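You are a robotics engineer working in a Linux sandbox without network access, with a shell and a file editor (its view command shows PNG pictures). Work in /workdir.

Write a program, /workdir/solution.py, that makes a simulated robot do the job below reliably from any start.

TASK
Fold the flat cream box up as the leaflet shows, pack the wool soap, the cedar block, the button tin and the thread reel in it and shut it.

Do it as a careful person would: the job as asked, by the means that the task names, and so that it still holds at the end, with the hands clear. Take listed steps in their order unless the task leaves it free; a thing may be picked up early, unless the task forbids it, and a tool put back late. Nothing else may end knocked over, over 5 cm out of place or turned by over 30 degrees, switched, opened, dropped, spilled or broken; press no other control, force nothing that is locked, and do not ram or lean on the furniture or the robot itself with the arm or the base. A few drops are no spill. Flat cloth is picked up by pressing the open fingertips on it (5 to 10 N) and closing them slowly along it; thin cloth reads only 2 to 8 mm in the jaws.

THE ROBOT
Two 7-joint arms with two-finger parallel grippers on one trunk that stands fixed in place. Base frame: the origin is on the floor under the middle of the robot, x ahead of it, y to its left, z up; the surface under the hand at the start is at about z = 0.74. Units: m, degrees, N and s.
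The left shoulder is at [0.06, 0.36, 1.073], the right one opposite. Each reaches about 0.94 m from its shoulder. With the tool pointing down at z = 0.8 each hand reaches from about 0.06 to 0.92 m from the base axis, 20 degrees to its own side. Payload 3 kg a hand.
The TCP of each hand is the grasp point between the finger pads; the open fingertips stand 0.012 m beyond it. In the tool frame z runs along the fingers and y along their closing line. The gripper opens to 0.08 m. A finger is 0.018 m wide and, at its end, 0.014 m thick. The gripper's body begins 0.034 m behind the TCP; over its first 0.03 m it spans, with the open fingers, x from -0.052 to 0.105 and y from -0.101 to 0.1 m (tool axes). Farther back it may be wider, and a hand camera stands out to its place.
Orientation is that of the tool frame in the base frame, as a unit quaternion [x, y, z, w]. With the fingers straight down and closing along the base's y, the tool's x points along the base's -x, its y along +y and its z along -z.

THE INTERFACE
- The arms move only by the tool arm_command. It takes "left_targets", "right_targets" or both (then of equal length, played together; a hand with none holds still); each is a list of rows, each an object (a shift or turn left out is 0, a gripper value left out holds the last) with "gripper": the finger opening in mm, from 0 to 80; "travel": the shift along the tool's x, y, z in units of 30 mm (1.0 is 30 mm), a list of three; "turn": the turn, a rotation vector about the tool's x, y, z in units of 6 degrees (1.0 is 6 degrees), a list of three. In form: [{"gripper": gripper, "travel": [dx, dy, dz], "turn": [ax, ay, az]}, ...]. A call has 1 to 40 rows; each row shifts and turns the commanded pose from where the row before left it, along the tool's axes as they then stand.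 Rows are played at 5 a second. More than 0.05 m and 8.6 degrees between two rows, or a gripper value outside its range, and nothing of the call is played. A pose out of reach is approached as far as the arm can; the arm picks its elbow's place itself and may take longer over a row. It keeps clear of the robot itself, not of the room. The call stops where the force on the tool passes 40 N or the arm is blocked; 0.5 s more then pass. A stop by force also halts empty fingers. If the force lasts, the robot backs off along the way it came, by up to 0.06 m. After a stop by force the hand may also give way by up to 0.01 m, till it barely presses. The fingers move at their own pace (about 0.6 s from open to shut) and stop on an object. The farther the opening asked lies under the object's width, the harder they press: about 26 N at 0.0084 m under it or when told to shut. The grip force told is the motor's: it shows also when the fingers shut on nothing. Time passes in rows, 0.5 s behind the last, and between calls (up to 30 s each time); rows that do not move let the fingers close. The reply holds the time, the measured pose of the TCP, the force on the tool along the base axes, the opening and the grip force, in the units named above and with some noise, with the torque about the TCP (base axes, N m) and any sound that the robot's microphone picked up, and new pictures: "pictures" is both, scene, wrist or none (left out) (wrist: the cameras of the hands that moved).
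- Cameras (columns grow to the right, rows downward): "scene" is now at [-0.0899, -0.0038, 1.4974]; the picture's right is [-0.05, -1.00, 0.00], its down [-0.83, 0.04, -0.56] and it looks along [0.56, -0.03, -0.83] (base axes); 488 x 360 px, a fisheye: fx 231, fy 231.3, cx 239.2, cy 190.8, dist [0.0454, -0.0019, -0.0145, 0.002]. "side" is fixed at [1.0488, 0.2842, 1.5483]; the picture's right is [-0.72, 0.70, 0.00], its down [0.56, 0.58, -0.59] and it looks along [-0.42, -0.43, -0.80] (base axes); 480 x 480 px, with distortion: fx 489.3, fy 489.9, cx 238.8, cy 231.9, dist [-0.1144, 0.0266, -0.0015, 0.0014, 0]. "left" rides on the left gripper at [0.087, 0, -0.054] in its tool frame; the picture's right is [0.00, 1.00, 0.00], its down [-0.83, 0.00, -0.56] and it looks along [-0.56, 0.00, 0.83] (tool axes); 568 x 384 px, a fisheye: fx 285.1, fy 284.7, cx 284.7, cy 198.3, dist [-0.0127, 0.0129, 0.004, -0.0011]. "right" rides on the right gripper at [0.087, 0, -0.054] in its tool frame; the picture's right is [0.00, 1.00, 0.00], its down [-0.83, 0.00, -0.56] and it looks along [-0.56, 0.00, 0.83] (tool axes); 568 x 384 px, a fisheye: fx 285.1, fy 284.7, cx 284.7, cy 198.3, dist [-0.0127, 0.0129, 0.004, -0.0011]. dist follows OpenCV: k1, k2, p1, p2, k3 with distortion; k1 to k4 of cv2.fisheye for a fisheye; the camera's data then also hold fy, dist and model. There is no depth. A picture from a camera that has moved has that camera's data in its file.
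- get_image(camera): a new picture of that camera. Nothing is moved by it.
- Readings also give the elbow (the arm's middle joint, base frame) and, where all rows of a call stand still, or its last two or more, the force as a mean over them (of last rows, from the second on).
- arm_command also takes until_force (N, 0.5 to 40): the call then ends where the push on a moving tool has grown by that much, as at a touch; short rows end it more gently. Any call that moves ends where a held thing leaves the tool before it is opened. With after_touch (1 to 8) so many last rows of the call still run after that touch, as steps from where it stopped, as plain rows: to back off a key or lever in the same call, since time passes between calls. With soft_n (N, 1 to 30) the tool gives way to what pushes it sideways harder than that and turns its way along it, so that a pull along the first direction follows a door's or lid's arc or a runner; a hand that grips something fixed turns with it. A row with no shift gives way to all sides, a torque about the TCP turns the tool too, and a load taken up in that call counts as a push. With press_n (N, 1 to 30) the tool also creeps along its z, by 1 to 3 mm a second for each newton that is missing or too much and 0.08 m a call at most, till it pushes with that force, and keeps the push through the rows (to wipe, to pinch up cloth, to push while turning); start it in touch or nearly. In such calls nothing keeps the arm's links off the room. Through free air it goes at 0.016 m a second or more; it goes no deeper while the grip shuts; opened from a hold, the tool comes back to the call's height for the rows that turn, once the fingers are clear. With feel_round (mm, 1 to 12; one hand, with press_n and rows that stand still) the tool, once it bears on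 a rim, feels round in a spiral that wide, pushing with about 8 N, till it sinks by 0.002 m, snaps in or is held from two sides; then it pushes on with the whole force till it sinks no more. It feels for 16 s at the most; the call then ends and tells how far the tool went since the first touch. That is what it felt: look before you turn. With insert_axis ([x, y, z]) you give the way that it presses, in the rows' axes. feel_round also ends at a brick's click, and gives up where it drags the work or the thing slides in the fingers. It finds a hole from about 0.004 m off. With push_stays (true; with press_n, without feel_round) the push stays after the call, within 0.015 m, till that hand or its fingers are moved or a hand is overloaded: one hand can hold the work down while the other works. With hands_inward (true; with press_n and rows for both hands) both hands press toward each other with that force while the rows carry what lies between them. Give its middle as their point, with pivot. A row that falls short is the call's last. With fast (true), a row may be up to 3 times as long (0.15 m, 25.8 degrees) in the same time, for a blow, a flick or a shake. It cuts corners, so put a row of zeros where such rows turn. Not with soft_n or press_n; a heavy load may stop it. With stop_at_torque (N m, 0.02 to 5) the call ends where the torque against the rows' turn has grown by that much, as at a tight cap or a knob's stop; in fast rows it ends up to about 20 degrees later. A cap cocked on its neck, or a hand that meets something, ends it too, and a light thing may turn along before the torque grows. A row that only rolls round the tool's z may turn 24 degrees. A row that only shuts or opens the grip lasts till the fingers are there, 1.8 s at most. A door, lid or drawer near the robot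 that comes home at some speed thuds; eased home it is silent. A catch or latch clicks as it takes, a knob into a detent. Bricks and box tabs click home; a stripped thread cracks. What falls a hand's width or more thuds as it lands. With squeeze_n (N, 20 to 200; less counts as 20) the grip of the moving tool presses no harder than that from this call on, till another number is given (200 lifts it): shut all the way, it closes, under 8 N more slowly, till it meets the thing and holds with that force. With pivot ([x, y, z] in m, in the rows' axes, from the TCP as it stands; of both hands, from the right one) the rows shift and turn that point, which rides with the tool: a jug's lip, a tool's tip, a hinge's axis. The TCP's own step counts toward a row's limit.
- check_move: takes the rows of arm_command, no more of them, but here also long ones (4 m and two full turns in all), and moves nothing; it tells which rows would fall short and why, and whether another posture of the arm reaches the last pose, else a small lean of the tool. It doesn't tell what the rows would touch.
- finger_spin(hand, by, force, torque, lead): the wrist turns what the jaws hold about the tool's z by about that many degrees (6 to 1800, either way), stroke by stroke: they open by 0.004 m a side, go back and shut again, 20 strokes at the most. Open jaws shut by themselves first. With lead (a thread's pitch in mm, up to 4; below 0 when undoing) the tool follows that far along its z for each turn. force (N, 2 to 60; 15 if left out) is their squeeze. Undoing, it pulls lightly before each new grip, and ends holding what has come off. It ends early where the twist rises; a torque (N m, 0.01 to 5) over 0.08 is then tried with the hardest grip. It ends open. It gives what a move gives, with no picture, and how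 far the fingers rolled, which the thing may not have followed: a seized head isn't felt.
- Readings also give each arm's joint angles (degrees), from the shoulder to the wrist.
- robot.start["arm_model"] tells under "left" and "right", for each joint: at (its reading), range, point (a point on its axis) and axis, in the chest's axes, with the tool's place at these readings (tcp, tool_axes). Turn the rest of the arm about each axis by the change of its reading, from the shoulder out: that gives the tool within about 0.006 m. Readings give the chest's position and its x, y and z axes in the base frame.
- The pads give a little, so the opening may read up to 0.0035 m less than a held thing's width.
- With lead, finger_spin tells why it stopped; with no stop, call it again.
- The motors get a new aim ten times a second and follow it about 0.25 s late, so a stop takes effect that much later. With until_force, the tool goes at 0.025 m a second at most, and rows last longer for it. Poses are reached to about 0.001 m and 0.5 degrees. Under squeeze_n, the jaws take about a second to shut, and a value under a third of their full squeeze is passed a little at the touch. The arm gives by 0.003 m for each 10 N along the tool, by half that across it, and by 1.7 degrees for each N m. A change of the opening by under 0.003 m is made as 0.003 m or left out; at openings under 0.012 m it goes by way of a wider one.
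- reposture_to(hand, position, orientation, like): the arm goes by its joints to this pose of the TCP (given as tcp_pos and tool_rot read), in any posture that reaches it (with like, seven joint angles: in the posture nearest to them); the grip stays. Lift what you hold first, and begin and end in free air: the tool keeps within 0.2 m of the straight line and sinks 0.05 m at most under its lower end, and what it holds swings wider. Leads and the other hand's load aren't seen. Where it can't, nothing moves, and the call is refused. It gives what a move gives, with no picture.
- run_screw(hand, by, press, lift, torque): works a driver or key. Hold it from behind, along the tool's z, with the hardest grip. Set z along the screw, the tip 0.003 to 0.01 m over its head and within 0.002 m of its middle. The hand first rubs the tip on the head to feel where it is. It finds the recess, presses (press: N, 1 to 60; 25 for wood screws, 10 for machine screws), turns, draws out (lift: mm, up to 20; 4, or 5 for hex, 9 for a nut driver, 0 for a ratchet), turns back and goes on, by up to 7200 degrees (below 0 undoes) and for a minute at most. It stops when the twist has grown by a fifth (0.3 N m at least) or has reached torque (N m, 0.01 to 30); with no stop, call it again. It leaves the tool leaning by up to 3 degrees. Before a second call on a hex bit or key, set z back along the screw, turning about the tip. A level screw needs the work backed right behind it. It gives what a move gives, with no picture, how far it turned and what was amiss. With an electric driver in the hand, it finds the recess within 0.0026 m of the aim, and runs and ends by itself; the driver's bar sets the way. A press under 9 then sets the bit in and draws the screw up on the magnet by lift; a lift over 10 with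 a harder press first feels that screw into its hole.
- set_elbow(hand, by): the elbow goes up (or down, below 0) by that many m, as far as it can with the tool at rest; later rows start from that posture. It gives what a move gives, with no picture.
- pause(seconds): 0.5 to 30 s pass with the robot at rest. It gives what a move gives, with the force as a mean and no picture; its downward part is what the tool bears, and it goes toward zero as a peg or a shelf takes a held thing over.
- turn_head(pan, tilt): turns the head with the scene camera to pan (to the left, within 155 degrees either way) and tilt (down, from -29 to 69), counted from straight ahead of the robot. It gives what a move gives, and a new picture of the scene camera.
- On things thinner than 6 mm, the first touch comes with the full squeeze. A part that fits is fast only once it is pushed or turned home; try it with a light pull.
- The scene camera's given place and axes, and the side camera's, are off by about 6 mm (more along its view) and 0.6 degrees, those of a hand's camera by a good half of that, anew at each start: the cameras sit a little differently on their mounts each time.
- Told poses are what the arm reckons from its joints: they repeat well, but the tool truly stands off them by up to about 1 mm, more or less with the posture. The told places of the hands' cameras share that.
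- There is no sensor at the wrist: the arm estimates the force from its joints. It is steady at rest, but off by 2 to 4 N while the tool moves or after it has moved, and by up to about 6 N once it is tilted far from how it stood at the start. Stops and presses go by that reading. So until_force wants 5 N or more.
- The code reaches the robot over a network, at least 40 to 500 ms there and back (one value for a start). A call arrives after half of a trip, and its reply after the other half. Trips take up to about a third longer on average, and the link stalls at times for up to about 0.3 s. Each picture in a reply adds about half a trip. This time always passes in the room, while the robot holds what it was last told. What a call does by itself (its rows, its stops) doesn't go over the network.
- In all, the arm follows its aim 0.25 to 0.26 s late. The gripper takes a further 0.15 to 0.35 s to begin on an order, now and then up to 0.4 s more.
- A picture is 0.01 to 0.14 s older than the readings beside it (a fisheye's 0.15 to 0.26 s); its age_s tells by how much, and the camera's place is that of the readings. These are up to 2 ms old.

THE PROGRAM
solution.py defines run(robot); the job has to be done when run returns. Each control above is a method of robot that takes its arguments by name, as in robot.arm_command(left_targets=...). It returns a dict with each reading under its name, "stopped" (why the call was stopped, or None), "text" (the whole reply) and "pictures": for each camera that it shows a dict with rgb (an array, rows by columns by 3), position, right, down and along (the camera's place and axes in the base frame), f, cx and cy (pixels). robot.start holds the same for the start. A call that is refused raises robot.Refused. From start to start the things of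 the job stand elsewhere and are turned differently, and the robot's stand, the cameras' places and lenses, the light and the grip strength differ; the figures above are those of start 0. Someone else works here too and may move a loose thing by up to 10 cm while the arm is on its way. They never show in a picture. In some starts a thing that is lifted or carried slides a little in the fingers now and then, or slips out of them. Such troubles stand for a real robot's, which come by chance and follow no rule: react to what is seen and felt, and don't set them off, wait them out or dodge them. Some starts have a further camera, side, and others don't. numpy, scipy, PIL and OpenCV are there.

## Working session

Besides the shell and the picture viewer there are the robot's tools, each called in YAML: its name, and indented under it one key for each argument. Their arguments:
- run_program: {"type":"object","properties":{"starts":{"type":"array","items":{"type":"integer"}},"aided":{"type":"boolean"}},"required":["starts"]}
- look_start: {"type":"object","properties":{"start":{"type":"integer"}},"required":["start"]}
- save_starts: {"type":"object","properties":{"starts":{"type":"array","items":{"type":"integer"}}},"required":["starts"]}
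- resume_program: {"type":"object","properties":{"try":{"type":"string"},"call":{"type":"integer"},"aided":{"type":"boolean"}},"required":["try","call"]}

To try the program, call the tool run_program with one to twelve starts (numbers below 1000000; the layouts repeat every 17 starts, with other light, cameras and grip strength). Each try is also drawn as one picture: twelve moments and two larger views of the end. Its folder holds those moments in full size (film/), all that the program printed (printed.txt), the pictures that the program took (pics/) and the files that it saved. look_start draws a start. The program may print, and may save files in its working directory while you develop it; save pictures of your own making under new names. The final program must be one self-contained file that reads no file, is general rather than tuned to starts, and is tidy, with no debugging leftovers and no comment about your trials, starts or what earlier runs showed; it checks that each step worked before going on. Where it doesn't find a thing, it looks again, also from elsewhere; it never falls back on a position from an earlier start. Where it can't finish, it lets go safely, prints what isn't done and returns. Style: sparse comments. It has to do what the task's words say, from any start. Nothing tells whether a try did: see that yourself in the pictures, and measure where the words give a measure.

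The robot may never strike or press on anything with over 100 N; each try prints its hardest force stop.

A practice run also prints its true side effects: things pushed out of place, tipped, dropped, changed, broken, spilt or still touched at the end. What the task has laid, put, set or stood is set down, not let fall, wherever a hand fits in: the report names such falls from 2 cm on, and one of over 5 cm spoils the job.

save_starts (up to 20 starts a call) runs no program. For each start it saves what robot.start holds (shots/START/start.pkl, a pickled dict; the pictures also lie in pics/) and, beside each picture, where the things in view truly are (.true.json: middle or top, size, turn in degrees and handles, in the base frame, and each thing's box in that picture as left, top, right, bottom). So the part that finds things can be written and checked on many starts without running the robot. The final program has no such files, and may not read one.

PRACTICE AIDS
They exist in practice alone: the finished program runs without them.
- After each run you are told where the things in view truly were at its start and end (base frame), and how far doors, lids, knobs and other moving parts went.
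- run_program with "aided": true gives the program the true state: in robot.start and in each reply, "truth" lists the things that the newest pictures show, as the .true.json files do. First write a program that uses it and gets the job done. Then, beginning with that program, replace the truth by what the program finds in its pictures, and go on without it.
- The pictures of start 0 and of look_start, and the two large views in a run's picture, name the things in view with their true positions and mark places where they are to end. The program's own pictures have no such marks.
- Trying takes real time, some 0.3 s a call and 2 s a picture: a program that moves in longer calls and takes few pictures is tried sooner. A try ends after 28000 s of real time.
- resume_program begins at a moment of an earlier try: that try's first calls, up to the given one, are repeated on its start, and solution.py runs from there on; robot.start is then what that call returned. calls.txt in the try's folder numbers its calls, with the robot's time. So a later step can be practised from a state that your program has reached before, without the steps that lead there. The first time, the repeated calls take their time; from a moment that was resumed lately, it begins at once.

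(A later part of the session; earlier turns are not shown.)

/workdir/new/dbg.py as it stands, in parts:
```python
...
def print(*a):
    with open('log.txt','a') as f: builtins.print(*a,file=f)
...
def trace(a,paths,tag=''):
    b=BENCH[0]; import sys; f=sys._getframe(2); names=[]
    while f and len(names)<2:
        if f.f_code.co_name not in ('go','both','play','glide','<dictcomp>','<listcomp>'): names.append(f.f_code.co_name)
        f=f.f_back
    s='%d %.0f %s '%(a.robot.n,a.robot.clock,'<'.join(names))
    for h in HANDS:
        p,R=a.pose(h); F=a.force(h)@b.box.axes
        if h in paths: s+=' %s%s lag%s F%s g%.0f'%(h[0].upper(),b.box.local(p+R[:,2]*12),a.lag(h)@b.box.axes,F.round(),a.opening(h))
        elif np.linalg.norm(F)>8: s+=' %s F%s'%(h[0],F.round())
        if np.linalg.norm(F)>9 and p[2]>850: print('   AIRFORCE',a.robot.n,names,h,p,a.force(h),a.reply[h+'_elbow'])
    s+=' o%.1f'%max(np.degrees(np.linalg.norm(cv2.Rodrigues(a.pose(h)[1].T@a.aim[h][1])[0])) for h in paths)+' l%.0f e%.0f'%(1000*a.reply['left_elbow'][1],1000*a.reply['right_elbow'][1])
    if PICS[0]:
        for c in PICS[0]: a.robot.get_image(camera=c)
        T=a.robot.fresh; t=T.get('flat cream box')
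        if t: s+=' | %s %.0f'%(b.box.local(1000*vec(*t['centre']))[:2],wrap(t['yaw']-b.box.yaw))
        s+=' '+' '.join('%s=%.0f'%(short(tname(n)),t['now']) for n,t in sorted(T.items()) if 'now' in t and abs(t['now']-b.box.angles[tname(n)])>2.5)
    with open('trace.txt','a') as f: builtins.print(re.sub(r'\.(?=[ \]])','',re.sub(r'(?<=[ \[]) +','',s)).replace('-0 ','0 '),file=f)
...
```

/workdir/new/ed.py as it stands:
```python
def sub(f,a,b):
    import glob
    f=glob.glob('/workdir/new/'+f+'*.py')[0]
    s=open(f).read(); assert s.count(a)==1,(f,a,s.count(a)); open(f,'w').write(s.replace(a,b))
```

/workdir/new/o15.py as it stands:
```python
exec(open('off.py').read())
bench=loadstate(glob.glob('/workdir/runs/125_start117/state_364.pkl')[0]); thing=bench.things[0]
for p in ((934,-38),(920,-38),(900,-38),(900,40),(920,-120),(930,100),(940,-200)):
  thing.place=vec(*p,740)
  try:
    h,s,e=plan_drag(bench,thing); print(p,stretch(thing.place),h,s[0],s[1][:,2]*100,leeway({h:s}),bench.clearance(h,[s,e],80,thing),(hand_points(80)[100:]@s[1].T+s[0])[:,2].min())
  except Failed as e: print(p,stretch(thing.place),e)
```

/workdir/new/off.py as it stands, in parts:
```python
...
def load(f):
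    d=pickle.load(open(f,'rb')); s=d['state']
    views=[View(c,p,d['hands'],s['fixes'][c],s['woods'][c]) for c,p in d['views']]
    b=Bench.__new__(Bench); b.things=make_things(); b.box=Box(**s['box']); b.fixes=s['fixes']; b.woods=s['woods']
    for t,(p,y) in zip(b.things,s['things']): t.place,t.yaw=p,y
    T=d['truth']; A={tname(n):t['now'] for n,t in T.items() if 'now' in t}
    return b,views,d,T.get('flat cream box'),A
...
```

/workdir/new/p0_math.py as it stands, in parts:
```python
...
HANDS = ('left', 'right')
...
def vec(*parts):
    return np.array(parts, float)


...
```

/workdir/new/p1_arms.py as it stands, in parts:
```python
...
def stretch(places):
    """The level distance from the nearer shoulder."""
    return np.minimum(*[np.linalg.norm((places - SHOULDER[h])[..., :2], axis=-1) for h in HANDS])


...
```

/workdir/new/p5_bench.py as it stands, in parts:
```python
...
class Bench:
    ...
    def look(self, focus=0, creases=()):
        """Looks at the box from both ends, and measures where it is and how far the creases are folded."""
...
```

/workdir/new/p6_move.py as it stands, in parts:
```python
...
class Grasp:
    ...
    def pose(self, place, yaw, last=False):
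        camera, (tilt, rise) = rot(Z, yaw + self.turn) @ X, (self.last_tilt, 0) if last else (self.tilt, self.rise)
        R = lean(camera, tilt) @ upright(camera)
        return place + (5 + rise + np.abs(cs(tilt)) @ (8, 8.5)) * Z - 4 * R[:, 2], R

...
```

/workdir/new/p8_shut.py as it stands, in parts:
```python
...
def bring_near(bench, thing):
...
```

```bash
cd /workdir/new && sed -n 80,268p p4*.py
```

```text
            labels = cv2.connectedComponents(bare, connectivity=4)[1]
            bare = labels == labels[tuple(cell_of(box.origin))]
            sheen = (GRID + Z) @ np.linalg.lstsq(GRID[bare & ~covered] + Z, warmth(off)[bare & ~covered], rcond=None)[0]
        bare = cv2.morphologyEx(bare.astype(np.uint8), cv2.MORPH_CLOSE, np.ones((3, 3))) > 0
        xs, ys = GRID[:, 0, 0], GRID[0, :, 1]
        beside = (ys > box.origin[1] - 200) & (ys < box.origin[1] + 50)
        self.near = np.median(xs[bare[:, beside].argmax(0)])
        rows = (xs > self.near + 30) & (xs < 950)
        self.left = np.percentile(ys[::-1][bare[rows, ::-1].argmax(1)], 30)
        rows = (xs > self.near + 140) & (xs < self.near + 470)
        stops = ~bare[rows] & (ys < self.left - 350)
        x, y = xs[rows], ys[::-1][stops[:, ::-1].argmax(1)]
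        i, j = np.triu_indices(len(x), 15)
        self.slope = np.median((y[j] - y[i]) / (x[j] - x[i]))
        self.offset = np.median(y - self.slope * x)
        on_top = (GRID[..., 0] > self.near + 12) & (GRID[..., 1] < self.left - 12)
        self.free = distance_from(on_top & ~bare)
        self.top = on_top & (GRID[..., 1] > self.foot(GRID[..., 0]))

    def foot(self, x):
        return self.offset + self.slope * x

    def leaflet_gap(self, points):
        """Distance in front of the leaflet, which leans away from its foot."""
        rise = np.clip(points[:, 2] - self.height, 0, None)
        return np.maximum(0.8 * (points[:, 1] - self.foot(points[:, 0]) + 0.7 * rise), rise - 270)


Tip = collections.namedtuple('Tip', 'turn angle middle')


def tipped_axes(yaw, turn, angle):
    """The axes of a thing that leans by angle toward the bearing turn from its length."""
    return Rotation.from_euler('ZYZ', np.transpose([yaw + turn, angle, -turn]), degrees=True).as_matrix()


class Thing:
    """One of the things to pack; its colour is rated against the wood, and a share of its top lacks it."""

    def __init__(self, name, size, is_round, plain, slot, colour):
        self.name, self.size, self.round, self.plain, self.colour = name, vec(*size), is_round, plain, colour
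        self.slot, self.place, self.yaw, self.tip = vec(*slot, CARD), None, 0.0, None
        self.sure = 0.16 if plain == 1 else 0.42
        self.snags, self.stations = [], []

    @property
    def radius(self):
        return self.size[0] / 2 if self.round else np.linalg.norm(self.size[:2]) / 2

    def rate(self, tones):
        return self.colour(tones[..., 1], tones[..., 2])

    def level(self, height, yaw, share=1):
        ring = cs(np.arange(0, 360, 18)).T if self.round else vec((1, -1), (-1, -1), (-1, 2 * share - 1), (1, 2 * share - 1))
        return np.c_[ring * self.size[:2] / 2, np.full(len(ring), height)] @ rot(Z, yaw).T

    def corners(self, yaw):
        return np.vstack([self.level(0, yaw), self.level(self.size[2], yaw)])

    def body(self):
        """Its corners as it lies, from the spot under its middle."""
        if not self.tip:
            return self.corners(self.yaw)
        return (self.corners(0) - self.size * Z / 2) @ tipped_axes(self.yaw, *self.tip[:2]).T + self.tip.middle * Z

    def skin(self):
        """Points 4 mm apart on the coloured part of its surface, about its middle, and their normals."""
        half = self.size / 2
        xs, ys, zs = (np.linspace(2 - h, h - 2, round(h / 2)) for h in half)
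        if self.round:
            rim = [(half[0] * out, out) for out in cs(np.arange(0, 360, np.degrees(4 / half[0]))).T]
        else:
            rim = [((s * half[0], y), (s, 0)) for s in SIDES for y in ys] + [((x, s * half[1]), (0, s)) for s in SIDES for x in xs]
        faces = [((*point, z), (*out, 0)) for point, out in rim for z in zs]
        faces += [((x, y, s * half[2]), s * Z) for s, plain in ((1, self.plain), (-1, int(self.plain))) for x in xs for y in ys
                  if np.hypot(x, y) < self.radius and y > (2 * plain - 1) * half[1]]
        return np.array(faces).swapaxes(0, 1)

    def solid(self):
        sides = cs(self.yaw + np.arange(0, 360, 45 if self.round else 90)).T
        normals = np.vstack([np.c_[sides, np.zeros(len(sides))], Z])
        return normals, ((self.body() + self.place) @ normals.T).max(0)

    def template(self, eye, yaw, cell):
        """Its coloured part less its surroundings, and its plain part, as cast from the eye on the level of its middle."""
        def shadow(points):
            fine = paint([cast(eye, points, self.size[2] / 2) * 3 * CELL / cell], (3 * n, 3 * n), -CELL * (3 * n - 1) / 2)
            return fine.reshape(n, 3, n, 3).mean((1, 3))

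        n = 2 * int(64 / cell) + 1
        whole = shadow(self.corners(yaw))
        coloured = whole * (1 - shadow(self.level(self.size[2], yaw, self.plain))) if self.plain else whole
        around = cv2.dilate(whole, cv2.getStructuringElement(cv2.MORPH_ELLIPSE, (2 * int(7 / cell) + 1,) * 2)) - coloured
        parts = coloured / (coloured.sum() + 1) - around / around.sum(), (whole - coloured) / whole.sum()
        return np.float32(parts), coloured.sum() * cell ** 2

    def match(self, views, near, reach, cell, yaws, solids=()):
        """The best place and yaw within reach of near, and how well the best view bears them out."""
        steps = cell * np.arange(-int(reach / cell) - int(64 / cell), int(reach / cell) + int(64 / cell) + 1)
        points = near + np.stack(np.meshgrid(steps, steps, self.size[2] / 2, indexing='ij'), -1)[:, :, 0]
        scores, proofs, hints, weights = [], [], [], []
        for view in views:
            tones = view.read(view.project(points))
            glare = ramp(tones[..., 0], 5.3, 5.45)
            seen = view.sees_map(points, solids)
            colour = np.float32(self.rate(tones - view.wood) * seen)
            rating = np.float32((np.maximum(colour, glare / 2) - 0.5) * seen)
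            pale = np.float32(ramp(-warmth(tones - view.wood), 0.04, 0.16) * seen * (not self.round))
            templates = [self.template(view.eye - near, yaw, cell) for yaw in yaws]
            scores.append([cv2.matchTemplate(rating, parts[0], cv2.TM_CCORR) for parts, _ in templates])
            proofs.append(np.minimum(scores[-1], [2 * cv2.matchTemplate(colour, parts[0], cv2.TM_CCORR) for parts, _ in templates]))
            hints.append([cv2.matchTemplate(pale, parts[1], cv2.TM_CCORR) for parts, _ in templates])
            weights.append(templates[0][1] * (view.eye - near)[2] / np.linalg.norm(view.eye - near) ** 3)
        proof = np.max(proofs, 0)
        total = np.tensordot(weights, scores + 0.6 * np.array(hints) + (proof > self.sure / 2), 1)
        k, i, j = np.unravel_index(total.argmax(), total.shape)
        return near + cell * (vec(i, j, 0) - int(reach / cell) * (X + Y)), yaws[k], proof[k, i, j]

    def fit(self, views, near, reach, solids=()):
        turns = [0] if self.round else np.arange(0, 360 if self.plain else 180, 15)
        place, yaw, _ = self.match(views, near, reach, 3, turns, solids)
        return self.match(views, place, 6, 1, [0] if self.round else yaw + np.arange(-14, 15, 2), solids)

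    def search(self, views, height, allowed, solids=()):
        """Tries the spots of the table that show most of its colour."""
        total, seen_by = 0, 0.01
        for view in views:
            tones, seen = from_above(view, height + self.size[2] / 2, solids=solids)
            rating = self.rate(tones - view.wood) * seen
            total = total + cv2.blur(rating, (7, 7)) - 1.3 * cv2.blur(rating, (31, 31))
            seen_by = seen_by + seen
        total, found = total / seen_by * allowed, []
        for _ in range(4):
            near = GRID[np.unravel_index(total.argmax(), total.shape)] + height * Z
            total[np.linalg.norm(GRID[..., :2] - near[:2], axis=2) < 45] = 0
            found.append(self.fit(views, near, 27, solids))
        return max(found, key=lambda guess: guess[2])

    def fit_tipped(self, views, near, solids):
        """Place, yaw and tip, in any attitude, at which its surface covers most of its colour, and the share that does."""
        def lie(x, y, gap, yaw, turn, angle):
            R = tipped_axes(yaw, turn, angle)
            return R, np.transpose([x, y, np.maximum(gap, 0) - (R @ corners.T)[..., 2, :].min(-1)])

        def cover(guesses):
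            R, middle = lie(*guesses)
            places, facing = points @ R.swapaxes(1, 2) + middle[:, None], normals @ R.swapaxes(1, 2)
            cell = tuple(np.moveaxis(np.clip(np.round((places - space[0, 0, 0]) / 4), 0, 39).astype(int), -1, 0))
            coloured = whole = 0
            for view, rating, seen in zip(views, ratings, sights):
                toward = view.eye - near - places
                area = np.maximum((facing * toward).sum(2), 0) / np.linalg.norm(toward, axis=2) ** 3 * seen[cell]
                coloured = coloured + (area * view.read(view.project(near + places), rating)).sum(1)
                whole = whole + area.sum(1)
            return (0.2 + self.sure / 2) * whole - coloured, coloured / (whole + 1e-4)

        def solve(gap, turn, angles):
            bounds = (-40, 40), (-40, 40), (-10, gap), (0, 360), (turn, turn), angles
            return differential_evolution(lambda guesses: cover(guesses)[0], bounds, strategy='rand1bin', maxiter=80, popsize=12,
                                          tol=0, seed=0, polish=False, vectorized=True, updating='deferred')

        (points, normals), corners = self.skin(), self.corners(0) - self.size * Z / 2
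        space = np.moveaxis(4 * np.indices((40, 40, 40)), 0, -1) + (-78, -78, 4)
        ratings = [np.float32(self.rate(view.tones - view.wood)) for view in views]
        sights = [view.sees(near + space.reshape(-1, 3), solids).reshape(space.shape[:3]) for view in views]
        flat = [solve(6, 0, angles) for angles in ((0, 1), (179, 180))]
        free = [solve(45, turn, (-180, 180)) for turn in ([0] if self.round else [0, 90])]
        best = min([(1.06 * run.fun, *run.x) for run in flat] + [(run.fun, *run.x) for run in free])[1:]
        (R, middle), (gap, yaw, turn, angle) = lie(*best), best[2:]
        propped = gap_to(solids, near + middle + points @ R.T) < 6
        tipped = abs(wrap(angle, 180)) > (12 if propped else 30) or propped and gap > 10
        return near + middle * (1, 1, 0), yaw, Tip(int(turn), angle, middle[2]) if tipped else None, cover(vec(best).T)[1][0]


def ramp(value, low, high):
    return np.clip((value - low) / (high - low), 0, 1)


def make_things():
    return [Thing('wool soap', (56, 36, 19), False, 0.33, (36, -9),
                  lambda red, blue: ramp(-red, 0.19, 0.28) * ramp(blue, 0.13, 0.22)),
            Thing('cedar block', (55, 32, 18), False, 0, (-36, -12),
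                  lambda red, blue: ramp(red, 0.12, 0.22) * ramp(-red, -0.6, -0.48) * ramp(blue + 0.4 * red, -0.08, -0.02)),
            Thing('button tin', (42, 42, 18), True, 0, (-31, 33),
                  lambda red, blue: ramp(-red, 0.15, 0.25) * ramp(-red - blue, 0.15, 0.3)),
            Thing('thread reel', (32, 32, 21), True, 1, (32, 35),
                  lambda red, blue: ramp(red, 0.35, 0.6) * ramp(blue, -0.2, -0.1))]
```

View /workdir/runs/136_start117/film.png

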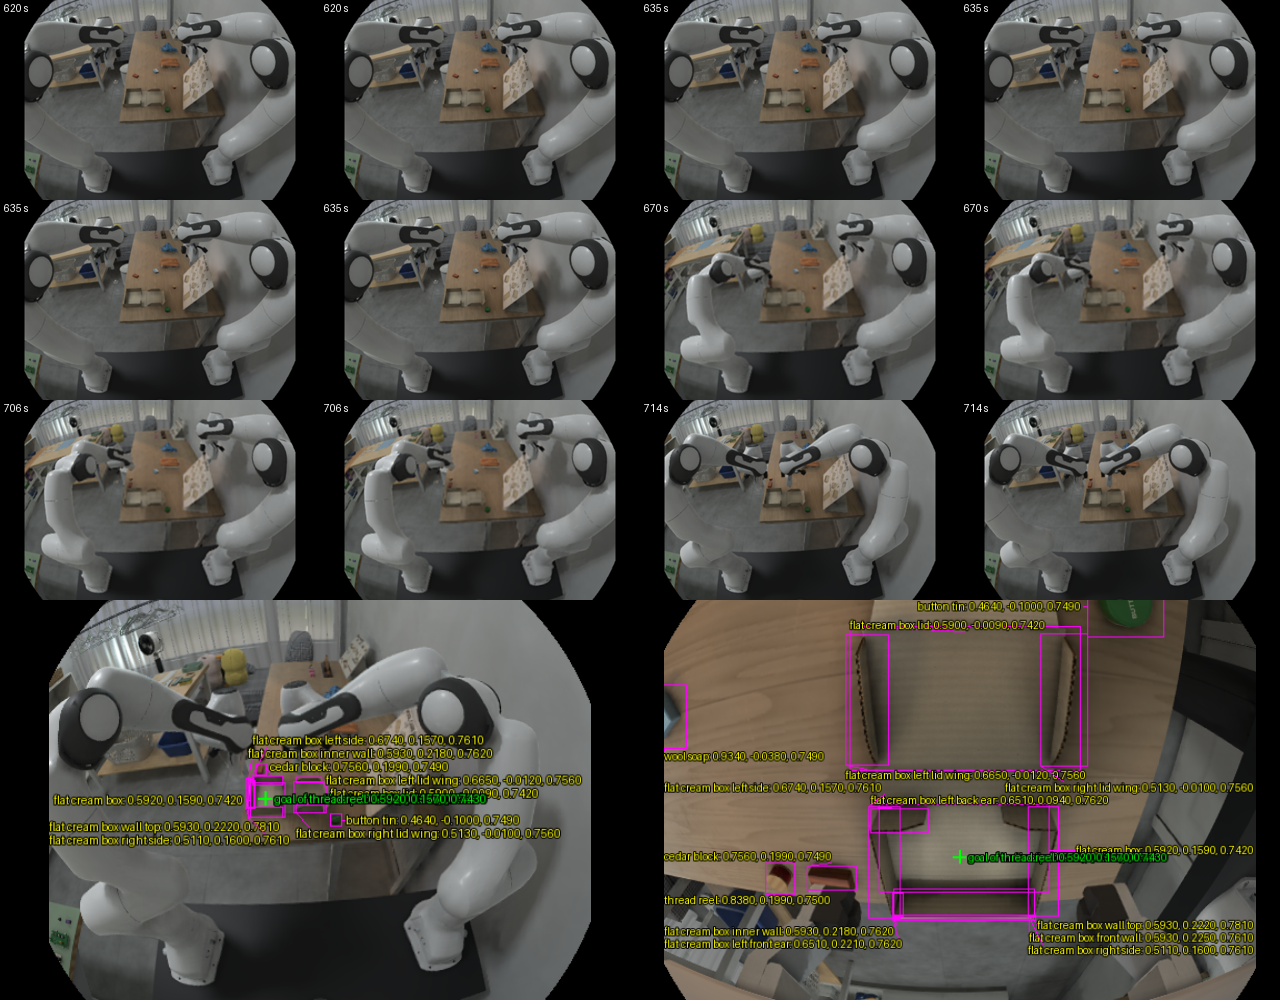

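```bash
cd /workdir/new && python3 - <<'E'
from ed import sub
sub('p6','end = start[0] + (stretch(thing.place) - 820) * back, R','end = start[0] - (stretch(thing.place) - 820) * X, R')
E
sed -i 's/((934,-38),/((937,-37),(934,-38),/' o15.py; python3 o15.py; ./bld 125_start117 364 test fetch
```

```text
(937, -37) 934.5897495692963 the wool soap is out of reach
(934, -38) 931.429009640563 right [902.8 -91.  781.5] [ 75.8 -23.9 -60.6] -2.245535140500351 0.9951993291218528 765.4915329010549
(920, -38) 918.3049602392442 right [892.3 -90.9 781.5] [ 76.  -23.5 -60.6] 7.36424911520885 15.890216774225792 765.4915329010549
(900, -38) 899.6021342793713 right [856.3  -6.9 782.2] [ 37.5  50.7 -77.6] 5.735877550422401 21.303079758479612 778.4806795302851
(900, 40) 898.8882021697693 left [844.4  15.1 781.9] [ 24.5 -68.7 -68.4] 8.567654741232673 25.52302389898989 772.9015661602995
(920, -120) 892.8605714219887 right [ 887.7 -168.4  782.2] [ 50.4 -37.9 -77.6] 5.776617561118314 14.129116765165485 782.6343543542572
(930, 100) 908.0198235721509 left [912.5 144.6 781.9] [ 71.1  16.3 -68.4] 5.531020162991808 14.901566160299467 772.9015661602995
(940, -200) 894.4271909999159 right [ 895.2 -242.9  781.5] [ 63.2 -48.3 -60.6] 25.9544299534183 3.613018304551588 765.4915329010549
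```

```bash
cd /workdir/new && python3 - <<'E'
from ed import sub
sub('p6','reach > -9 and room > 0 and','min(reach, room) > -8 and')
E
python3 o15.py | head -2; ./bld 125_start117 364 test fetch
```

```text
(937, -37) 934.5897495692963 right [905.7 -90.  781.5] [ 75.8 -23.9 -60.6] -5.289331262786959 -6.304735190326573 765.4915329010549
(934, -38) 931.429009640563 right [902.8 -91.  781.5] [ 75.8 -23.9 -60.6] -2.245535140500351 0.9951993291218528 765.4915329010549
```

resume_program:
  try: "124_start117"
  call: 388
  aided: true

```text
start 117: the program ran to its end; ended at 841 s after 196 calls; force stops 0; side effects: none; picture: runs/137_start117/film.png
truly, at the start (base frame, m): flat cream box middle [0.684, 0.075, 0.741], turned 160.0 degrees; wool soap middle [0.853, -0.043, 0.749], turned 25.0 degrees; flat cream box inside top [0.683, 0.074, 0.743], turned 160.0 degrees; cedar block middle [0.878, 0.155, 0.749], turned -126.0 degrees; button tin middle [0.482, 0.121, 0.749], turned -70.0 degrees; thread reel middle [0.478, -0.025, 0.75], turned 47.0 degrees; box leaflet middle [0.641, -0.35, 0.873], turned 168.0 degrees; flat cream box lid flap middle [0.601, -0.154, 0.741], turned to 0.0 degrees (shut 90.0, open 0.0); flat cream box left lid wing middle [0.712, -0.115, 0.741], turned to 0.0 degrees (shut 90.0, open 0.0); flat cream box lid middle [0.627, -0.082, 0.741], turned to -0.0 degrees (shut 90.0, open 0.0); flat cream box right front ear middle [0.619, 0.192, 0.741], turned to -0.0 degrees (shut 90.0, open 0.0); flat cream box right side middle [0.589, 0.11, 0.741], turned to 0.0 degrees (shut 90.0, open 0.0); flat cream box right lid wing middle [0.54, -0.053, 0.741], turned to 0.0 degrees (shut 90.0, open 0.0); flat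 cream box wall top middle [0.721, 0.178, 0.741], turned to -0.0 degrees (shut 90.0, open 0.0); flat cream box inner wall middle [0.729, 0.199, 0.741], turned to 0.0 degrees (shut 90.0, open 0.0); flat cream box front wall middle [0.713, 0.156, 0.741], turned to -0.0 degrees (shut 90.0, open 0.0)
truly, at the end (base frame, m): flat cream box middle [0.59, 0.158, 0.741], turned 179.0 degrees; wool soap middle [0.762, 0.161, 0.749], turned -6.0 degrees; flat cream box inside top [0.59, 0.157, 0.743], turned 179.0 degrees; cedar block middle [0.878, 0.155, 0.749], turned -126.0 degrees; button tin middle [0.464, -0.1, 0.749], turned -70.0 degrees; thread reel middle [0.697, -0.184, 0.75], turned 47.0 degrees; flat cream box lid flap middle [0.587, -0.08, 0.753], turned to 48.6 degrees (shut 90.0, open 0.0); flat cream box left lid wing middle [0.663, -0.012, 0.756], turned to 96.7 degrees (shut 90.0, open 0.0); flat cream box lid middle [0.588, -0.009, 0.741], turned to -0.0 degrees (shut 90.0, open 0.0); flat cream box right lid wing middle [0.512, -0.011, 0.756], turned to 92.9 degrees (shut 90.0, open 0.0); flat cream box wall top middle [0.59, 0.222, 0.781], turned to 80.7 degrees (shut 90.0, open 0.0); flat cream box front wall middle [0.59, 0.225, 0.761], turned to 89.3 degrees (shut 90.0, open 0.0); flat cream box inner wall middle [0.59, 0.218, 0.762], turned to 98.1 degrees (shut 90.0, open 0.0); flat cream box back wall middle [0.589, 0.072, 0.741], turned to 0.0 degrees (shut 90.0, open 0.0); flat cream box left back ear middle [0.649, 0.094, 0.761], turned to 88.0 degrees (shut 90.0, open 0.0); flat cream box right back ear middle [0.53, 0.095, 0.76], turned to 88.4 degrees (shut 90.0, open 0.0)
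truly, parts that move: flat cream box lid flap turns from 90 (shut) to 0 (open) degrees: 0 at the start, 0 to 48.6 on the way, 48.6 at the end; flat cream box left lid wing turns from 90 (shut) to 0 (open) degrees: 0 at the start, 0 to 96.7 on the way, 96.7 at the end; flat cream box lid turns from 90 (shut) to 0 (open) degrees: -0 at the start, -0 to -0 on the way, -0 at the end; flat cream box right front ear turns from 90 (shut) to 0 (open) degrees: -0 at the start, -0 to -0 on the way, -0 at the end; flat cream box right side turns from 90 (shut) to 0 (open) degrees: 0 at the start, 0 to 91.2 on the way, 91.2 at the end; flat cream box right lid wing turns from 90 (shut) to 0 (open) degrees: 0 at the start, 0 to 92.9 on the way, 92.9 at the end; flat cream box wall top turns from 90 (shut) to 0 (open) degrees: -0 at the start, -0 to 80.7 on the way, 80.7 at the end; flat cream box inner wall turns from 90 (shut) to 0 (open) degrees: 0 at the start, 0 to 98.1 on the way, 98.1 at the end
```

```bash
cd /workdir/new && cat ../runs/137_start117/log.txt | tail -30; grep drag ../runs/137_start117/trace.txt | head -30
```

```text
   NOTE 528 left hand out of reach, approached as far as the arm can: row 1 (row 1: joint 5, 6 at its end (1 is at the shoulder); short by 0.028 m and 6.0 degrees)
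   NOTE 529 left hand out of reach, approached as far as the arm can: row 1 (row 1: joint 5, 6 at its end (1 is at the shoulder); short by 0.028 m and 6.0 degrees)
   NOTE 530 left hand out of reach, approached as far as the arm can: row 1 (row 1: joint 5, 6 at its end (1 is at the shoulder); short by 0.027 m and 6.0 degrees)
fetching the thread reel: a pose is out of reach
   NOTE 533 left hand out of reach, approached as far as the arm can: row 1 (row 1: joint 5, 6 at its end (1 is at the shoulder); short by 0.029 m and 7.0 degrees)
   NOTE 534 left hand out of reach, approached as far as the arm can: row 1 (row 1: joint 5, 6 at its end (1 is at the shoulder); short by 0.026 m and 6.0 degrees)
   NOTE 535 left hand out of reach, approached as far as the arm can: row 1 (row 1: joint 5, 6 at its end (1 is at the shoulder); short by 0.032 m and 8.0 degrees)
   NOTE 536 left hand out of reach, approached as far as the arm can: row 1 (row 1: joint 5, 6 at its end (1 is at the shoulder); short by 0.032 m and 8.0 degrees)
   NOTE 538 left hand out of reach, approached as far as the arm can: row 1 (row 1: joint 5, 6 at its end (1 is at the shoulder); short by 0.021 m and 5.0 degrees)
   NOTE 539 left hand out of reach, approached as far as the arm can: row 1 (row 1: joint 5, 6 at its end (1 is at the shoulder); short by 0.021 m and 5.0 degrees)
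   NOTE 540 left hand out of reach, approached as far as the arm can: row 1 (row 1: joint 5, 6 at its end (1 is at the shoulder); short by 0.021 m and 5.0 degrees)
   NOTE 541 left hand out of reach, approached as far as the arm can: row 1 (row 1: joint 5, 6 at its end (1 is at the shoulder); short by 0.025 m and 6.0 degrees)
   NOTE 542 left hand out of reach, approached as far as the arm can: row 1 (row 1: joint 5, 6 at its end (1 is at the shoulder); short by 0.029 m and 7.0 degrees)
   NOTE 543 left hand out of reach, approached as far as the arm can: row 1 (row 1: joint 5, 6 at its end (1 is at the shoulder); short by 0.029 m and 7.0 degrees)
   NOTE 544 left hand out of reach, approached as far as the arm can: row 1 (row 1: joint 5, 6 at its end (1 is at the shoulder); short by 0.029 m and 7.0 degrees)
   NOTE 545 left hand out of reach, approached as far as the arm can: row 1 (row 1: joint 5, 6 at its end (1 is at the shoulder); short by 0.028 m and 7.0 degrees)
fetching the thread reel: a pose is out of reach
   NOTE 548 left hand out of reach, approached as far as the arm can: row 1 (row 1: joint 5, 6 at its end (1 is at the shoulder); short by 0.02 m and 7.0 degrees)
   NOTE 549 left hand out of reach, approached as far as the arm can: row 1 (row 1: joint 5, 6 at its end (1 is at the shoulder); short by 0.022 m and 7.0 degrees)
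   NOTE 550 left hand out of reach, approached as far as the arm can: row 1 (row 1: joint 5, 6 at its end (1 is at the shoulder); short by 0.022 m and 7.0 degrees)
   NOTE 551 left hand out of reach, approached as far as the arm can: row 1 (row 1: joint 5, 6 at its end (1 is at the shoulder); short by 0.022 m and 7.0 degrees)
   NOTE 553 left hand out of reach, approached as far as the arm can: row 1 (row 1: joint 5, 6 at its end (1 is at the shoulder); short by 0.023 m and 6.0 degrees)
   NOTE 554 left hand out of reach, approached as far as the arm can: row 1 (row 1: joint 5, 6 at its end (1 is at the shoulder); short by 0.023 m and 6.0 degrees)
   NOTE 555 left hand out of reach, approached as far as the arm can: row 1 (row 1: joint 5, 6 at its end (1 is at the shoulder); short by 0.023 m and 6.0 degrees)
   NOTE 556 left hand out of reach, approached as far as the arm can: row 1 (row 1: joint 5, 6 at its end (1 is at the shoulder); short by 0.023 m and 6.0 degrees)
   NOTE 557 left hand out of reach, approached as far as the arm can: row 1 (row 1: joint 5, 6 at its end (1 is at the shoulder); short by 0.022 m and 7.0 degrees)
   NOTE 558 left hand out of reach, approached as far as the arm can: row 1 (row 1: joint 5, 6 at its end (1 is at the shoulder); short by 0.022 m and 7.0 degrees)
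   NOTE 559 left hand out of reach, approached as far as the arm can: row 1 (row 1: joint 5, 6 at its end (1 is at the shoulder); short by 0.022 m and 7.0 degrees)
   NOTE 560 left hand out of reach, approached as far as the arm can: row 1 (row 1: joint 5, 6 at its end (1 is at the shoulder); short by 0.022 m and 7.0 degrees)
<run_path>.OutOfReach: a pose is out of reach ['drive', 'fetch', 'look', 'fly', 'glide', 'both', 'play', 'play']
381 646 fly<drag L[-4.1 -160.8 345.1] lag[-0.5 1.5 -0.4] F[4 1 -1] g80 R[-51.3 358.2 292.4] lag[0 0.8 0.2] F[0 0 -1] g80 o0.3 l353 e-336
382 648 fly<drag L[-5.9 -191.7 347.7] lag[-0.2 0.6 -0.4] F[3 1 1] g80 R[-99.6 326.5 247.6] lag[0.1 0.7 0.6] F[1 2 -3] g80 o0.2 l357 e-325
383 648 fly<drag L[-5.7 -191.8 347.8] lag[0 0.5 -0.3] F[1 0 1] g80 R[-131.9 304.2 217.6] lag[0.1 -0.1 0.6] F[1 2 -2] g80 o0.3 l357 e-313
384 650 fly<drag L[-5.6 -191.8 348 ] lag[0.1 0.5 -0.1] F[1 1 0] g80 R[-165 282.9 187.7] lag[-0.6 0.7 0.4] F[2 0 -2] g80 o0.2 l357 e-298
385 651 fly<drag L[-5.7 -192.1 347.9] lag[0 0.2 -0.2] F[2 1 -1] g80 R[-197.2 259.7 158 ] lag[-0.7 0.1 0.5] F[1 0 -2] g80 o0.2 l357 e-281
386 652 fly<drag L[-5.7 -192.1 347.9] lag[0 0.2 -0.2] F[1 -1 0] g80 R[-213.5 248.7 119.2] lag[-0.9 0.5 0.7] F[3 -1 -3] g80 o0.4 l357 e-270
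387 653 fly<drag L[-5.6 -191.8 348 ] lag[0.1 0.5 -0.1] F[2 1 0] g80 R[-213.5 248.5 95.1] lag[-0.9 0.3 0.8] F[0 0 -3] g80 o0.4 l357 e-265
389 657 drag<drag R[-323.1 248.1 45.7] lag[0.1 0.4 -0.6] F[4 0 -3] g80 o0.4 l357 e-260
390 659 drag<drag R[-324.6 247.8 34.2] lag[-1.3 0.2 2.9] F[5 3 4] g80 o0.6 l357 e-257
391 664 drag<drag R[-213.3 248.8 34.5] lag[-0.7 0.6 3.2] F[-2 1 1] g80 o0.6 l357 e-255
392 667 drag<drag R[-151.4 230.9 98.1] lag[0.3 1 0.3] F[2 1 -4] g80 o0.1 l357 e-253
```

```bash
cd /workdir/new && cut -c1-170 ../runs/137_start117/log.txt | head -22; awk '$1>=393 && $1<=432' ../runs/137_start117/trace.txt | cut -c1-200; sed -n 430,445p ../runs/137_start117/calls.txt | cut -c1-200
```

```text
  look 372 ag=0.79 at [591.5 157.8 740. ] 179.2 err [-0.5 -1.2] 0.2
  INSPECT 380 wool soap [-347.  190.] 27 None e[2. 1.] z9 tilt 0
## test call 380 t 634.8
   MOVED 391 box leaflet [0.641, -0.35, 0.873] [0.643, -0.355, 0.873]
  DRAG 393 right [936.2 -37.3 740. ] [-113.7    0.     0. ] -> [823.5 -37.3 740. ] [0.824, -0.037, 0.749]
   NOTE 416 left hand out of reach, approached as far as the arm can: row 2 (row 2: joint 5, 6 at its end (1 is at the shoulder); short by 0.008 m and 7.0 degrees)
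   NOTE 417 left hand out of reach, approached as far as the arm can: row 1 (row 1: joint 5, 6 at its end (1 is at the shoulder); short by 0.008 m and 7.0 degrees)
   NOTE 418 left hand out of reach, approached as far as the arm can: row 1 (row 1: joint 5, 6 at its end (1 is at the shoulder); short by 0.007 m and 7.0 degrees)
   NOTE 419 left hand out of reach, approached as far as the arm can: row 1 (row 1: joint 5, 6 at its end (1 is at the shoulder); short by 0.007 m and 7.0 degrees)
   NOTE 421 left hand out of reach, approached as far as the arm can: row 1 (row 1: joint 5, 6 at its end (1 is at the shoulder); short by 0.02 m and 6.0 degrees)
   NOTE 422 left hand out of reach, approached as far as the arm can: row 1 (row 1: joint 5, 6 at its end (1 is at the shoulder); short by 0.019 m and 5.0 degrees)
   NOTE 423 left hand out of reach, approached as far as the arm can: row 1 (row 1: joint 5, 6 at its end (1 is at the shoulder); short by 0.024 m and 6.0 degrees)
   NOTE 424 left hand out of reach, approached as far as the arm can: row 1 (row 1: joint 5, 6 at its end (1 is at the shoulder); short by 0.023 m and 6.0 degrees)
   NOTE 425 left hand out of reach, approached as far as the arm can: row 1 (row 1: joint 5, 6 at its end (1 is at the shoulder); short by 0.006 m and 6.0 degrees)
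   NOTE 426 left hand out of reach, approached as far as the arm can: row 1 (row 1: joint 5, 6 at its end (1 is at the shoulder); short by 0.006 m and 6.0 degrees)
   NOTE 427 left hand out of reach, approached as far as the arm can: row 1 (row 1: joint 5, 6 at its end (1 is at the shoulder); short by 0.006 m and 6.0 degrees)
   NOTE 428 left hand out of reach, approached as far as the arm can: row 1 (row 1: joint 5, 6 at its end (1 is at the shoulder); short by 0.007 m and 7.0 degrees)
fetching the wool soap: a pose is out of reach
   NOTE 431 left hand out of reach, approached as far as the arm can: row 1 (row 1: joint 5, 6 at its end (1 is at the shoulder); short by 0.014 m and 8.0 degrees)
   NOTE 432 left hand out of reach, approached as far as the arm can: row 1 (row 1: joint 5, 6 at its end (1 is at the shoulder); short by 0.012 m and 7.0 degrees)
   NOTE 433 left hand out of reach, approached as far as the arm can: row 1 (row 1: joint 5, 6 at its end (1 is at the shoulder); short by 0.012 m and 7.0 degrees)
   NOTE 434 left hand out of reach, approached as far as the arm can: row 1 (row 1: joint 5, 6 at its end (1 is at the shoulder); short by 0.012 m and 7.0 degrees)
394 668 ease_off<attempt L[-5.8 -191.9 352.3] lag[0 0 0.4] F[2 1 -0] g80 R[-151.3 232 102.8] lag[0.1 1.1 0.7] F[3 0 -4] g80 o0.1 l357 e-254
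395 670 fly<carry L[-5.9 -191.8 352.2] lag[-0.1 0.1 0.3] F[3 0 -0] g80 R[-151.4 231.7 144.1] lag[0 0.8 1.3] F[1 0 -5] g80 o0.1 l357 e-262
396 671 fly<carry L[-48.4 -105.3 303.3] lag[0.1 0.3 0.6] F[3 -1 0] g80 R[-119.3 296.2 190.7] lag[0.9 -0.1 1.2] F[2 0 -2] g80 o0.4 l344 e-298
397 673 fly<carry L[-91.4 -20.4 253.6] lag[0 -2 -0.2] F[2 2 1] g80 R[-88 360.3 238 ] lag[0.6 -0.5 1.4] F[2 1 -3] g80 o0.2 l326 e-326
398 674 fly<carry L[-120.5 38.7 221.7] lag[-0.7 -1.4 0.3] F[0 1 3] g80 R[-67.3 403 269.2] lag[0.2 -0.2 1.1] F[1 0 -3] g80 o0.4 l307 e-338
399 675 fly<carry L[-148.1 97.6 188.9] lag[0.3 -1.4 -0.2] F[1 0 -1] g80 R[-46.4 444.6 300.8] lag[0.2 -0.6 0.9] F[0 1 -1] g80 o0.3 l283 e-346
400 677 fly<carry L[-177 157 157] lag[-0.5 -1.1 0.3] F[0 0 2] g80 R[-25.2 486.2 333.1] lag[0.7 -0.7 1.2] F[0 -1 -1] g80 o0.2 l257 e-353
401 678 fly<carry L[-190.8 187.6 108.2] lag[-0.3 -0.1 1.3] F[-1 0 1] g80 R[-15.1 506.9 348.6] lag[0.6 -0.7 0.6] F[1 0 -2] g80 o0.3 l236 e-357
402 679 fly<carry L[-190.6 187.2 73.5] lag[-0.1 -0.5 0.2] F[0 0 0] g80 R[-15.2 508.3 349.1] lag[0.5 0.7 1.1] F[-1 0 0] g80 o0.4 l230 e-357
404 681 carry<carry L[-211.4 188.8 45.3] lag[-0.4 -0.9 -0.4] F[0 -1 -1] g76 o0.3 l228 e-357
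405 683 carry<carry L[-239.3 191.7 10.8] lag[-0.7 -0.5 0.6] F[-1 1 1] g76 o0.2 l226 e-357
406 686 carry<carry L[-239.2 191.8 10.7] lag[-0.6 -0.4 0.5] F[-1 1 1] g35 o0.3 l226 e-357
407 687 carry<carry L[-238.9 191.2 37.8] lag[-0.3 -1 -0.4] F[0 0 -1] g35 o0.2 l228 e-357
408 690 carry<carry L[-173.6 -5.1 38.8] lag[-0.2 -0.9 0.6] F[-1 -2 -1] g35 o0.2 l264 e-357
409 TOUCH stopped in row 6 (left hand): the force on the tool changed by as much as was asked; the commanded pose now lies on the row's line, as far a
409 692 carry<carry L[-173.5 -4.8 11.9] lag[0 0 0] F[1 1 -2] g35 o0.0 l239 e-357
410 693 carry<carry L[-173.4 -4.7 12.3] lag[0.1 0.1 0.4] F[2 2 -0] g44 o0.0 l236 e-357
411 694 carry<carry L[-124.9 -8.8 74.6] lag[-0.5 0.5 -0.3] F[-1 2 -0] g44 o0.2 l268 e-357
412 696 carry<carry L[-124.7 -9.5 75.4] lag[-0.3 -0.2 0.5] F[-1 1 -0] g80 o0.2 l269 e-357
414 698 fly<look L[-124.6 -9.6 139.7] lag[-0.2 -0.4 -0.9] F[1 0 1] g80 R[-15.2 508.1 349.3] lag[-0.1 -0.4 0.1] F[0 0 -1] g80 o0.2 l200 e-357
415 700 fly<look L[-96.4 -20.8 147.1] lag[-0.2 1.4 -0.6] F[-1 1 -3] g80 R[-10.5 408.4 300.9] lag[0.5 0.4 -0.3] F[0 0 -1] g80 o0.3 l178 e-344
416 701 fly<look L[-85.4 -25.6 150.7] lag[0 0 0] F[2 1 -1] g80 R[-7.1 341.6 268.7] lag[0 0 0] F[-1 0 -1] g80 o0.0 l207 e-333
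417 702 fly<look L[-83.4 -26.2 152.5] lag[0 0 0] F[1 0 1] g80 R[-7.1 307.5 253.8] lag[0 0 0] F[0 1 -1] g80 o0.0 l207 e-326
418 703 fly<look L[-81.3 -27.3 153.9] lag[0 0 0] F[2 0 -1] g80 R[-5.3 274.2 237.3] lag[0 0 0] F[0 0 -1] g80 o0.0 l206 e-317
419 704 fly<look L[-79.4 -28.7 154.5] lag[0 0 0] F[1 1 2] g80 R[-4 241.2 221.5] lag[0 0 0] F[0 1 -1] g80 o0.0 l208 e-308
420 706 fly<look L[-79.3 -28.6 154.5] lag[0.1 0.1 0 ] F[1 1 2] g80 R[-4 239.9 221.6] lag[0 -1.3 0.1] F[1 1 -1] g80 o0.0 l208 e-308
421 707 fly<look L[-78.4 -30.5 157.7] lag[0 0 0] F[0 0 2] g80 R[-5.3 262.3 232.2] lag[0 0 0] F[1 -1 -1] g80 o0.0 l208 e-314
422 708 fly<look L[-76.4 -33.3 160.4] lag[0 0 0] F[0 1 0] g80 R[-5.3 284 241.6] lag[0 0 0] F[0 0 -1] g80 o0.0 l209 e-320
423 708 fly<look L[-75.3 -34.4 162.6] lag[0 0 0] F[-2 1 -0] g80 R[-7.4 307 253.4] lag[0 0 0] F[0 -1 0] g80 o0.0 l210 e-326
424 709 fly<look L[-74.4 -36 164.9] lag[0 0 0] F[1 0 0] g80 R[-7.8 329.5 263.1] lag[0 0 0] F[0 -1 -2] g80 o0.0 l212 e-330
425 711 fly<look L[-72.4 -35.7 164.8] lag[0 0 0] F[0 1 1] g80 R[-7.1 299 248.1] lag[0 0 0] F[0 0 -0] g80 o0.0 l211 e-324
426 712 fly<look L[-70.3 -36.4 166.8] lag[0 0 0] F[0 1 0] g80 R[-5.3 266.6 233.5] lag[0 0 0] F[-1 0 -0] g80 o0.0 l211 e-315
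427 713 fly<look L[-69.3 -37.1 167.7] lag[0 0 0] F[-1 1 1] g80 R[-3.5 234.7 218.5] lag[0 0 0] F[1 0 -2] g80 o0.0 l212 e-306
428 714 fly<look L[-67.1 -37.2 168.8] lag[0 0 0] F[0 0 -1] g80 R[-2.8 202.4 203.6] lag[0 0 0] F[0 1 0] g80 o0.0 l211 e-294
429 715 ease_off<attempt L[-67.1 -37.3 168.7] lag[0 -0.1 -0.1] F[-1 0 -1] g80 R[-2.8 202.5 203.5] lag[0 0.1 -0.1] F[0 1 0] g80 o0.0 l211 e-294
430 716 ease_off<attempt L[-67.2 -38.4 173 ] lag[-0.1 -1.1 0.3] F[1 0 -2] g80 R[-2.7 202.7 207.4] lag[0.1 0.2 -0.1] F[0 1 -1] g80 o0.0 l212 e-295
431 718 fly<carry L[-67.1 -38.1 172.9] lag[0 0 0] F[-1 1 1] g80 R[-4 236.8 222.4] lag[0 0 0] F[1 -1 -0] g80 o0.0 l212 e-307
432 719 fly<carry L[-67.4 -38.3 174.1] lag[0 0 0] F[1 1 -1] g80 R[-5.7 270.3 238.4] lag[0 0 0] F[0 0 -0] g80 o0.0 l213 e-317
430 685.5 s arm_command
431 686.6 s arm_command
432 689.5 s arm_command
433 691.6 s arm_command
434 692.7 s arm_command
435 694.5 s arm_command
436 695.7 s arm_command
437 695.7 s get_image
438 697.8 s arm_command
439 699.8 s arm_command
440 701.0 s arm_command
441 701.9 s arm_command
442 702.8 s arm_command
443 704.4 s arm_command
444 705.9 s arm_command
445 706.8 s arm_command
```

```bash
cd /workdir/new && python3 - <<'E'
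from ed import sub
sub('p1','''                like = self.reply[h + '_joint angles'] + idle * np.clip(shift / rate, -50, 50)
                with contextlib.suppress(self.robot.Refused):
                    self.reply = self.robot.reposture_to(hand=h, position=(self.aim[h][0] / 1000).tolist(), like=like.tolist(),
                                                         orientation=Rotation.from_matrix(self.aim[h][1]).as_quat().tolist())
''','''                self.reposture(h, self.aim[h], self.reply[h + '_joint angles'] + idle * np.clip(shift / rate, -50, 50))
''')
sub('p1','''    def spread_elbows(self):''','''    def reposture(self, h, pose, like):
        with contextlib.suppress(self.robot.Refused):
            self.reply = self.robot.reposture_to(hand=h, position=(pose[0] / 1000).tolist(), like=like.tolist(),
                                                 orientation=Rotation.from_matrix(pose[1]).as_quat().tolist())
            self.aim[h] = self.pose(h) if self.reply['stopped'] else pose

    def spread_elbows(self):''')
import pickle
m=pickle.load(open('/workdir/runs/137_start117/state_380.pkl','rb'))['model']
for h in m: print(h,m[h]['at'],m[h]['range']) if isinstance(m[h],dict) else 0
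E
sed -i "s/    if PICS\[0\]:/    s+=' j'+' '.join(str(np.round(a.reply[h+'_joint angles'][4:6]).astype(int)) for h in paths)\n    if PICS[0]:/" dbg.py
cat > extra.py <<'E'
def test(bench):
    print([bench.arms.reply[h+'_joint angles'] for h in HANDS])
    bench.things[0].place=vec(824,-37,740); bench.things[0].yaw=25; bench.things[0].stations.append(vec(936,-37,740)); bring_near(bench,bench.things[0]); bench.look(40)
STAGES=[test]
E
./bld 137_start117 380 test test; grep -l "at its end" ../runs/*/log.txt | tail -20
```

```text
left [8.38, -0.82, 4.92, 126.47, 0.08, 54.35, 13.23] [[-164.0, 164.0], [-99.0, 99.0], [-164.0, 164.0], [6.0, 174.0], [-164.0, 164.0], [-33.0, 179.0], [-209.0, 119.0]]
right [7.02, 12.19, 4.84, 117.38, -1.33, 50.52, 12.59] [[-164.0, 164.0], [-99.0, 99.0], [-164.0, 164.0], [6.0, 174.0], [-164.0, 164.0], [-33.0, 179.0], [-209.0, 119.0]]
../runs/137_start117/log.txt
```

resume_program:
  try: "137_start117"
  call: 418
  aided: true

```text
start 117: the program ran to its end; ended at 730 s after 43 calls; force stops 0; side effects: none; picture: runs/138_start117/film.png
truly, at the start (base frame, m): flat cream box middle [0.684, 0.075, 0.741], turned 160.0 degrees; wool soap middle [0.853, -0.043, 0.749], turned 25.0 degrees; flat cream box inside top [0.683, 0.074, 0.743], turned 160.0 degrees; cedar block middle [0.878, 0.155, 0.749], turned -126.0 degrees; button tin middle [0.482, 0.121, 0.749], turned -70.0 degrees; thread reel middle [0.478, -0.025, 0.75], turned 47.0 degrees; box leaflet middle [0.641, -0.35, 0.873], turned 168.0 degrees; flat cream box lid flap middle [0.601, -0.154, 0.741], turned to 0.0 degrees (shut 90.0, open 0.0); flat cream box left lid wing middle [0.712, -0.115, 0.741], turned to 0.0 degrees (shut 90.0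, open 0.0); flat cream box lid middle [0.627, -0.082, 0.741], turned to -0.0 degrees (shut 90.0, open 0.0); flat cream box right front ear middle [0.619, 0.192, 0.741], turned to -0.0 degrees (shut 90.0, open 0.0); flat cream box right side middle [0.589, 0.11, 0.741], turned to 0.0 degrees (shut 90.0, open 0.0); flat cream box right lid wing middle [0.54, -0.053, 0.741], turned to 0.0 degrees (shut 90.0, open 0.0); flat cream box wall top middle [0.721, 0.178, 0.741], turned to -0.0 degrees (shut 90.0, open 0.0); flat cream box inner wall middle [0.729, 0.199, 0.741], turned to 0.0 degrees (shut 90.0, open 0.0); flat cream box front wall middle [0.713, 0.156, 0.741], turned to -0.0 degrees (shut 90.0, open 0.0)
truly, at the end (base frame, m): flat cream box middle [0.592, 0.159, 0.742], turned 179.0 degrees; wool soap middle [0.756, 0.203, 0.749], turned 85.0 degrees; flat cream box inside top [0.592, 0.157, 0.743], turned 179.0 degrees; cedar block middle [0.878, 0.155, 0.749], turned -126.0 degrees; button tin middle [0.464, -0.1, 0.749], turned -70.0 degrees; thread reel middle [0.697, -0.184, 0.75], turned 47.0 degrees; flat cream box wall top middle [0.593, 0.222, 0.781], turned to 80.7 degrees (shut 90.0, open 0.0); flat cream box inner wall middle [0.593, 0.218, 0.762], turned to 98.1 degrees (shut 90.0, open 0.0); flat cream box front wall middle [0.593, 0.225, 0.761], turned to 89.3 degrees (shut 90.0, open 0.0); flat cream box left front ear middle [0.651, 0.221, 0.762], turned to 89.5 degrees (shut 90.0, open 0.0); flat cream box lid middle [0.589, -0.009, 0.742], turned to 0.0 degrees (shut 90.0, open 0.0); flat cream box right lid wing middle [0.513, -0.01, 0.756], turned to 92.9 degrees (shut 90.0, open 0.0); flat cream box left lid wing middle [0.665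, -0.012, 0.756], turned to 96.7 degrees (shut 90.0, open 0.0); flat cream box left back ear middle [0.651, 0.094, 0.761], turned to 88.0 degrees (shut 90.0, open 0.0); flat cream box right back ear middle [0.532, 0.096, 0.76], turned to 88.4 degrees (shut 90.0, open 0.0); flat cream box back wall middle [0.591, 0.072, 0.741], turned to -0.0 degrees (shut 90.0, open 0.0)
truly, parts that move: flat cream box lid flap turns from 90 (shut) to 0 (open) degrees: 0 at the start, 0 to 48.6 on the way, 48.6 at the end; flat cream box left lid wing turns from 90 (shut) to 0 (open) degrees: 0 at the start, 0 to 96.7 on the way, 96.7 at the end; flat cream box lid turns from 90 (shut) to 0 (open) degrees: -0 at the start, -0 to -0 on the way, 0 at the end; flat cream box right front ear turns from 90 (shut) to 0 (open) degrees: -0 at the start, -0 to -0 on the way, -0 at the end; flat cream box right side turns from 90 (shut) to 0 (open) degrees: 0 at the start, 0 to 91.2 on the way, 91.2 at the end; flat cream box right lid wing turns from 90 (shut) to 0 (open) degrees: 0 at the start, 0 to 92.9 on the way, 92.9 at the end; flat cream box wall top turns from 90 (shut) to 0 (open) degrees: -0 at the start, -0 to 80.7 on the way, 80.7 at the end; flat cream box inner wall turns from 90 (shut) to 0 (open) degrees: 0 at the start, 0 to 98.1 on the way, 98.1 at the end
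```

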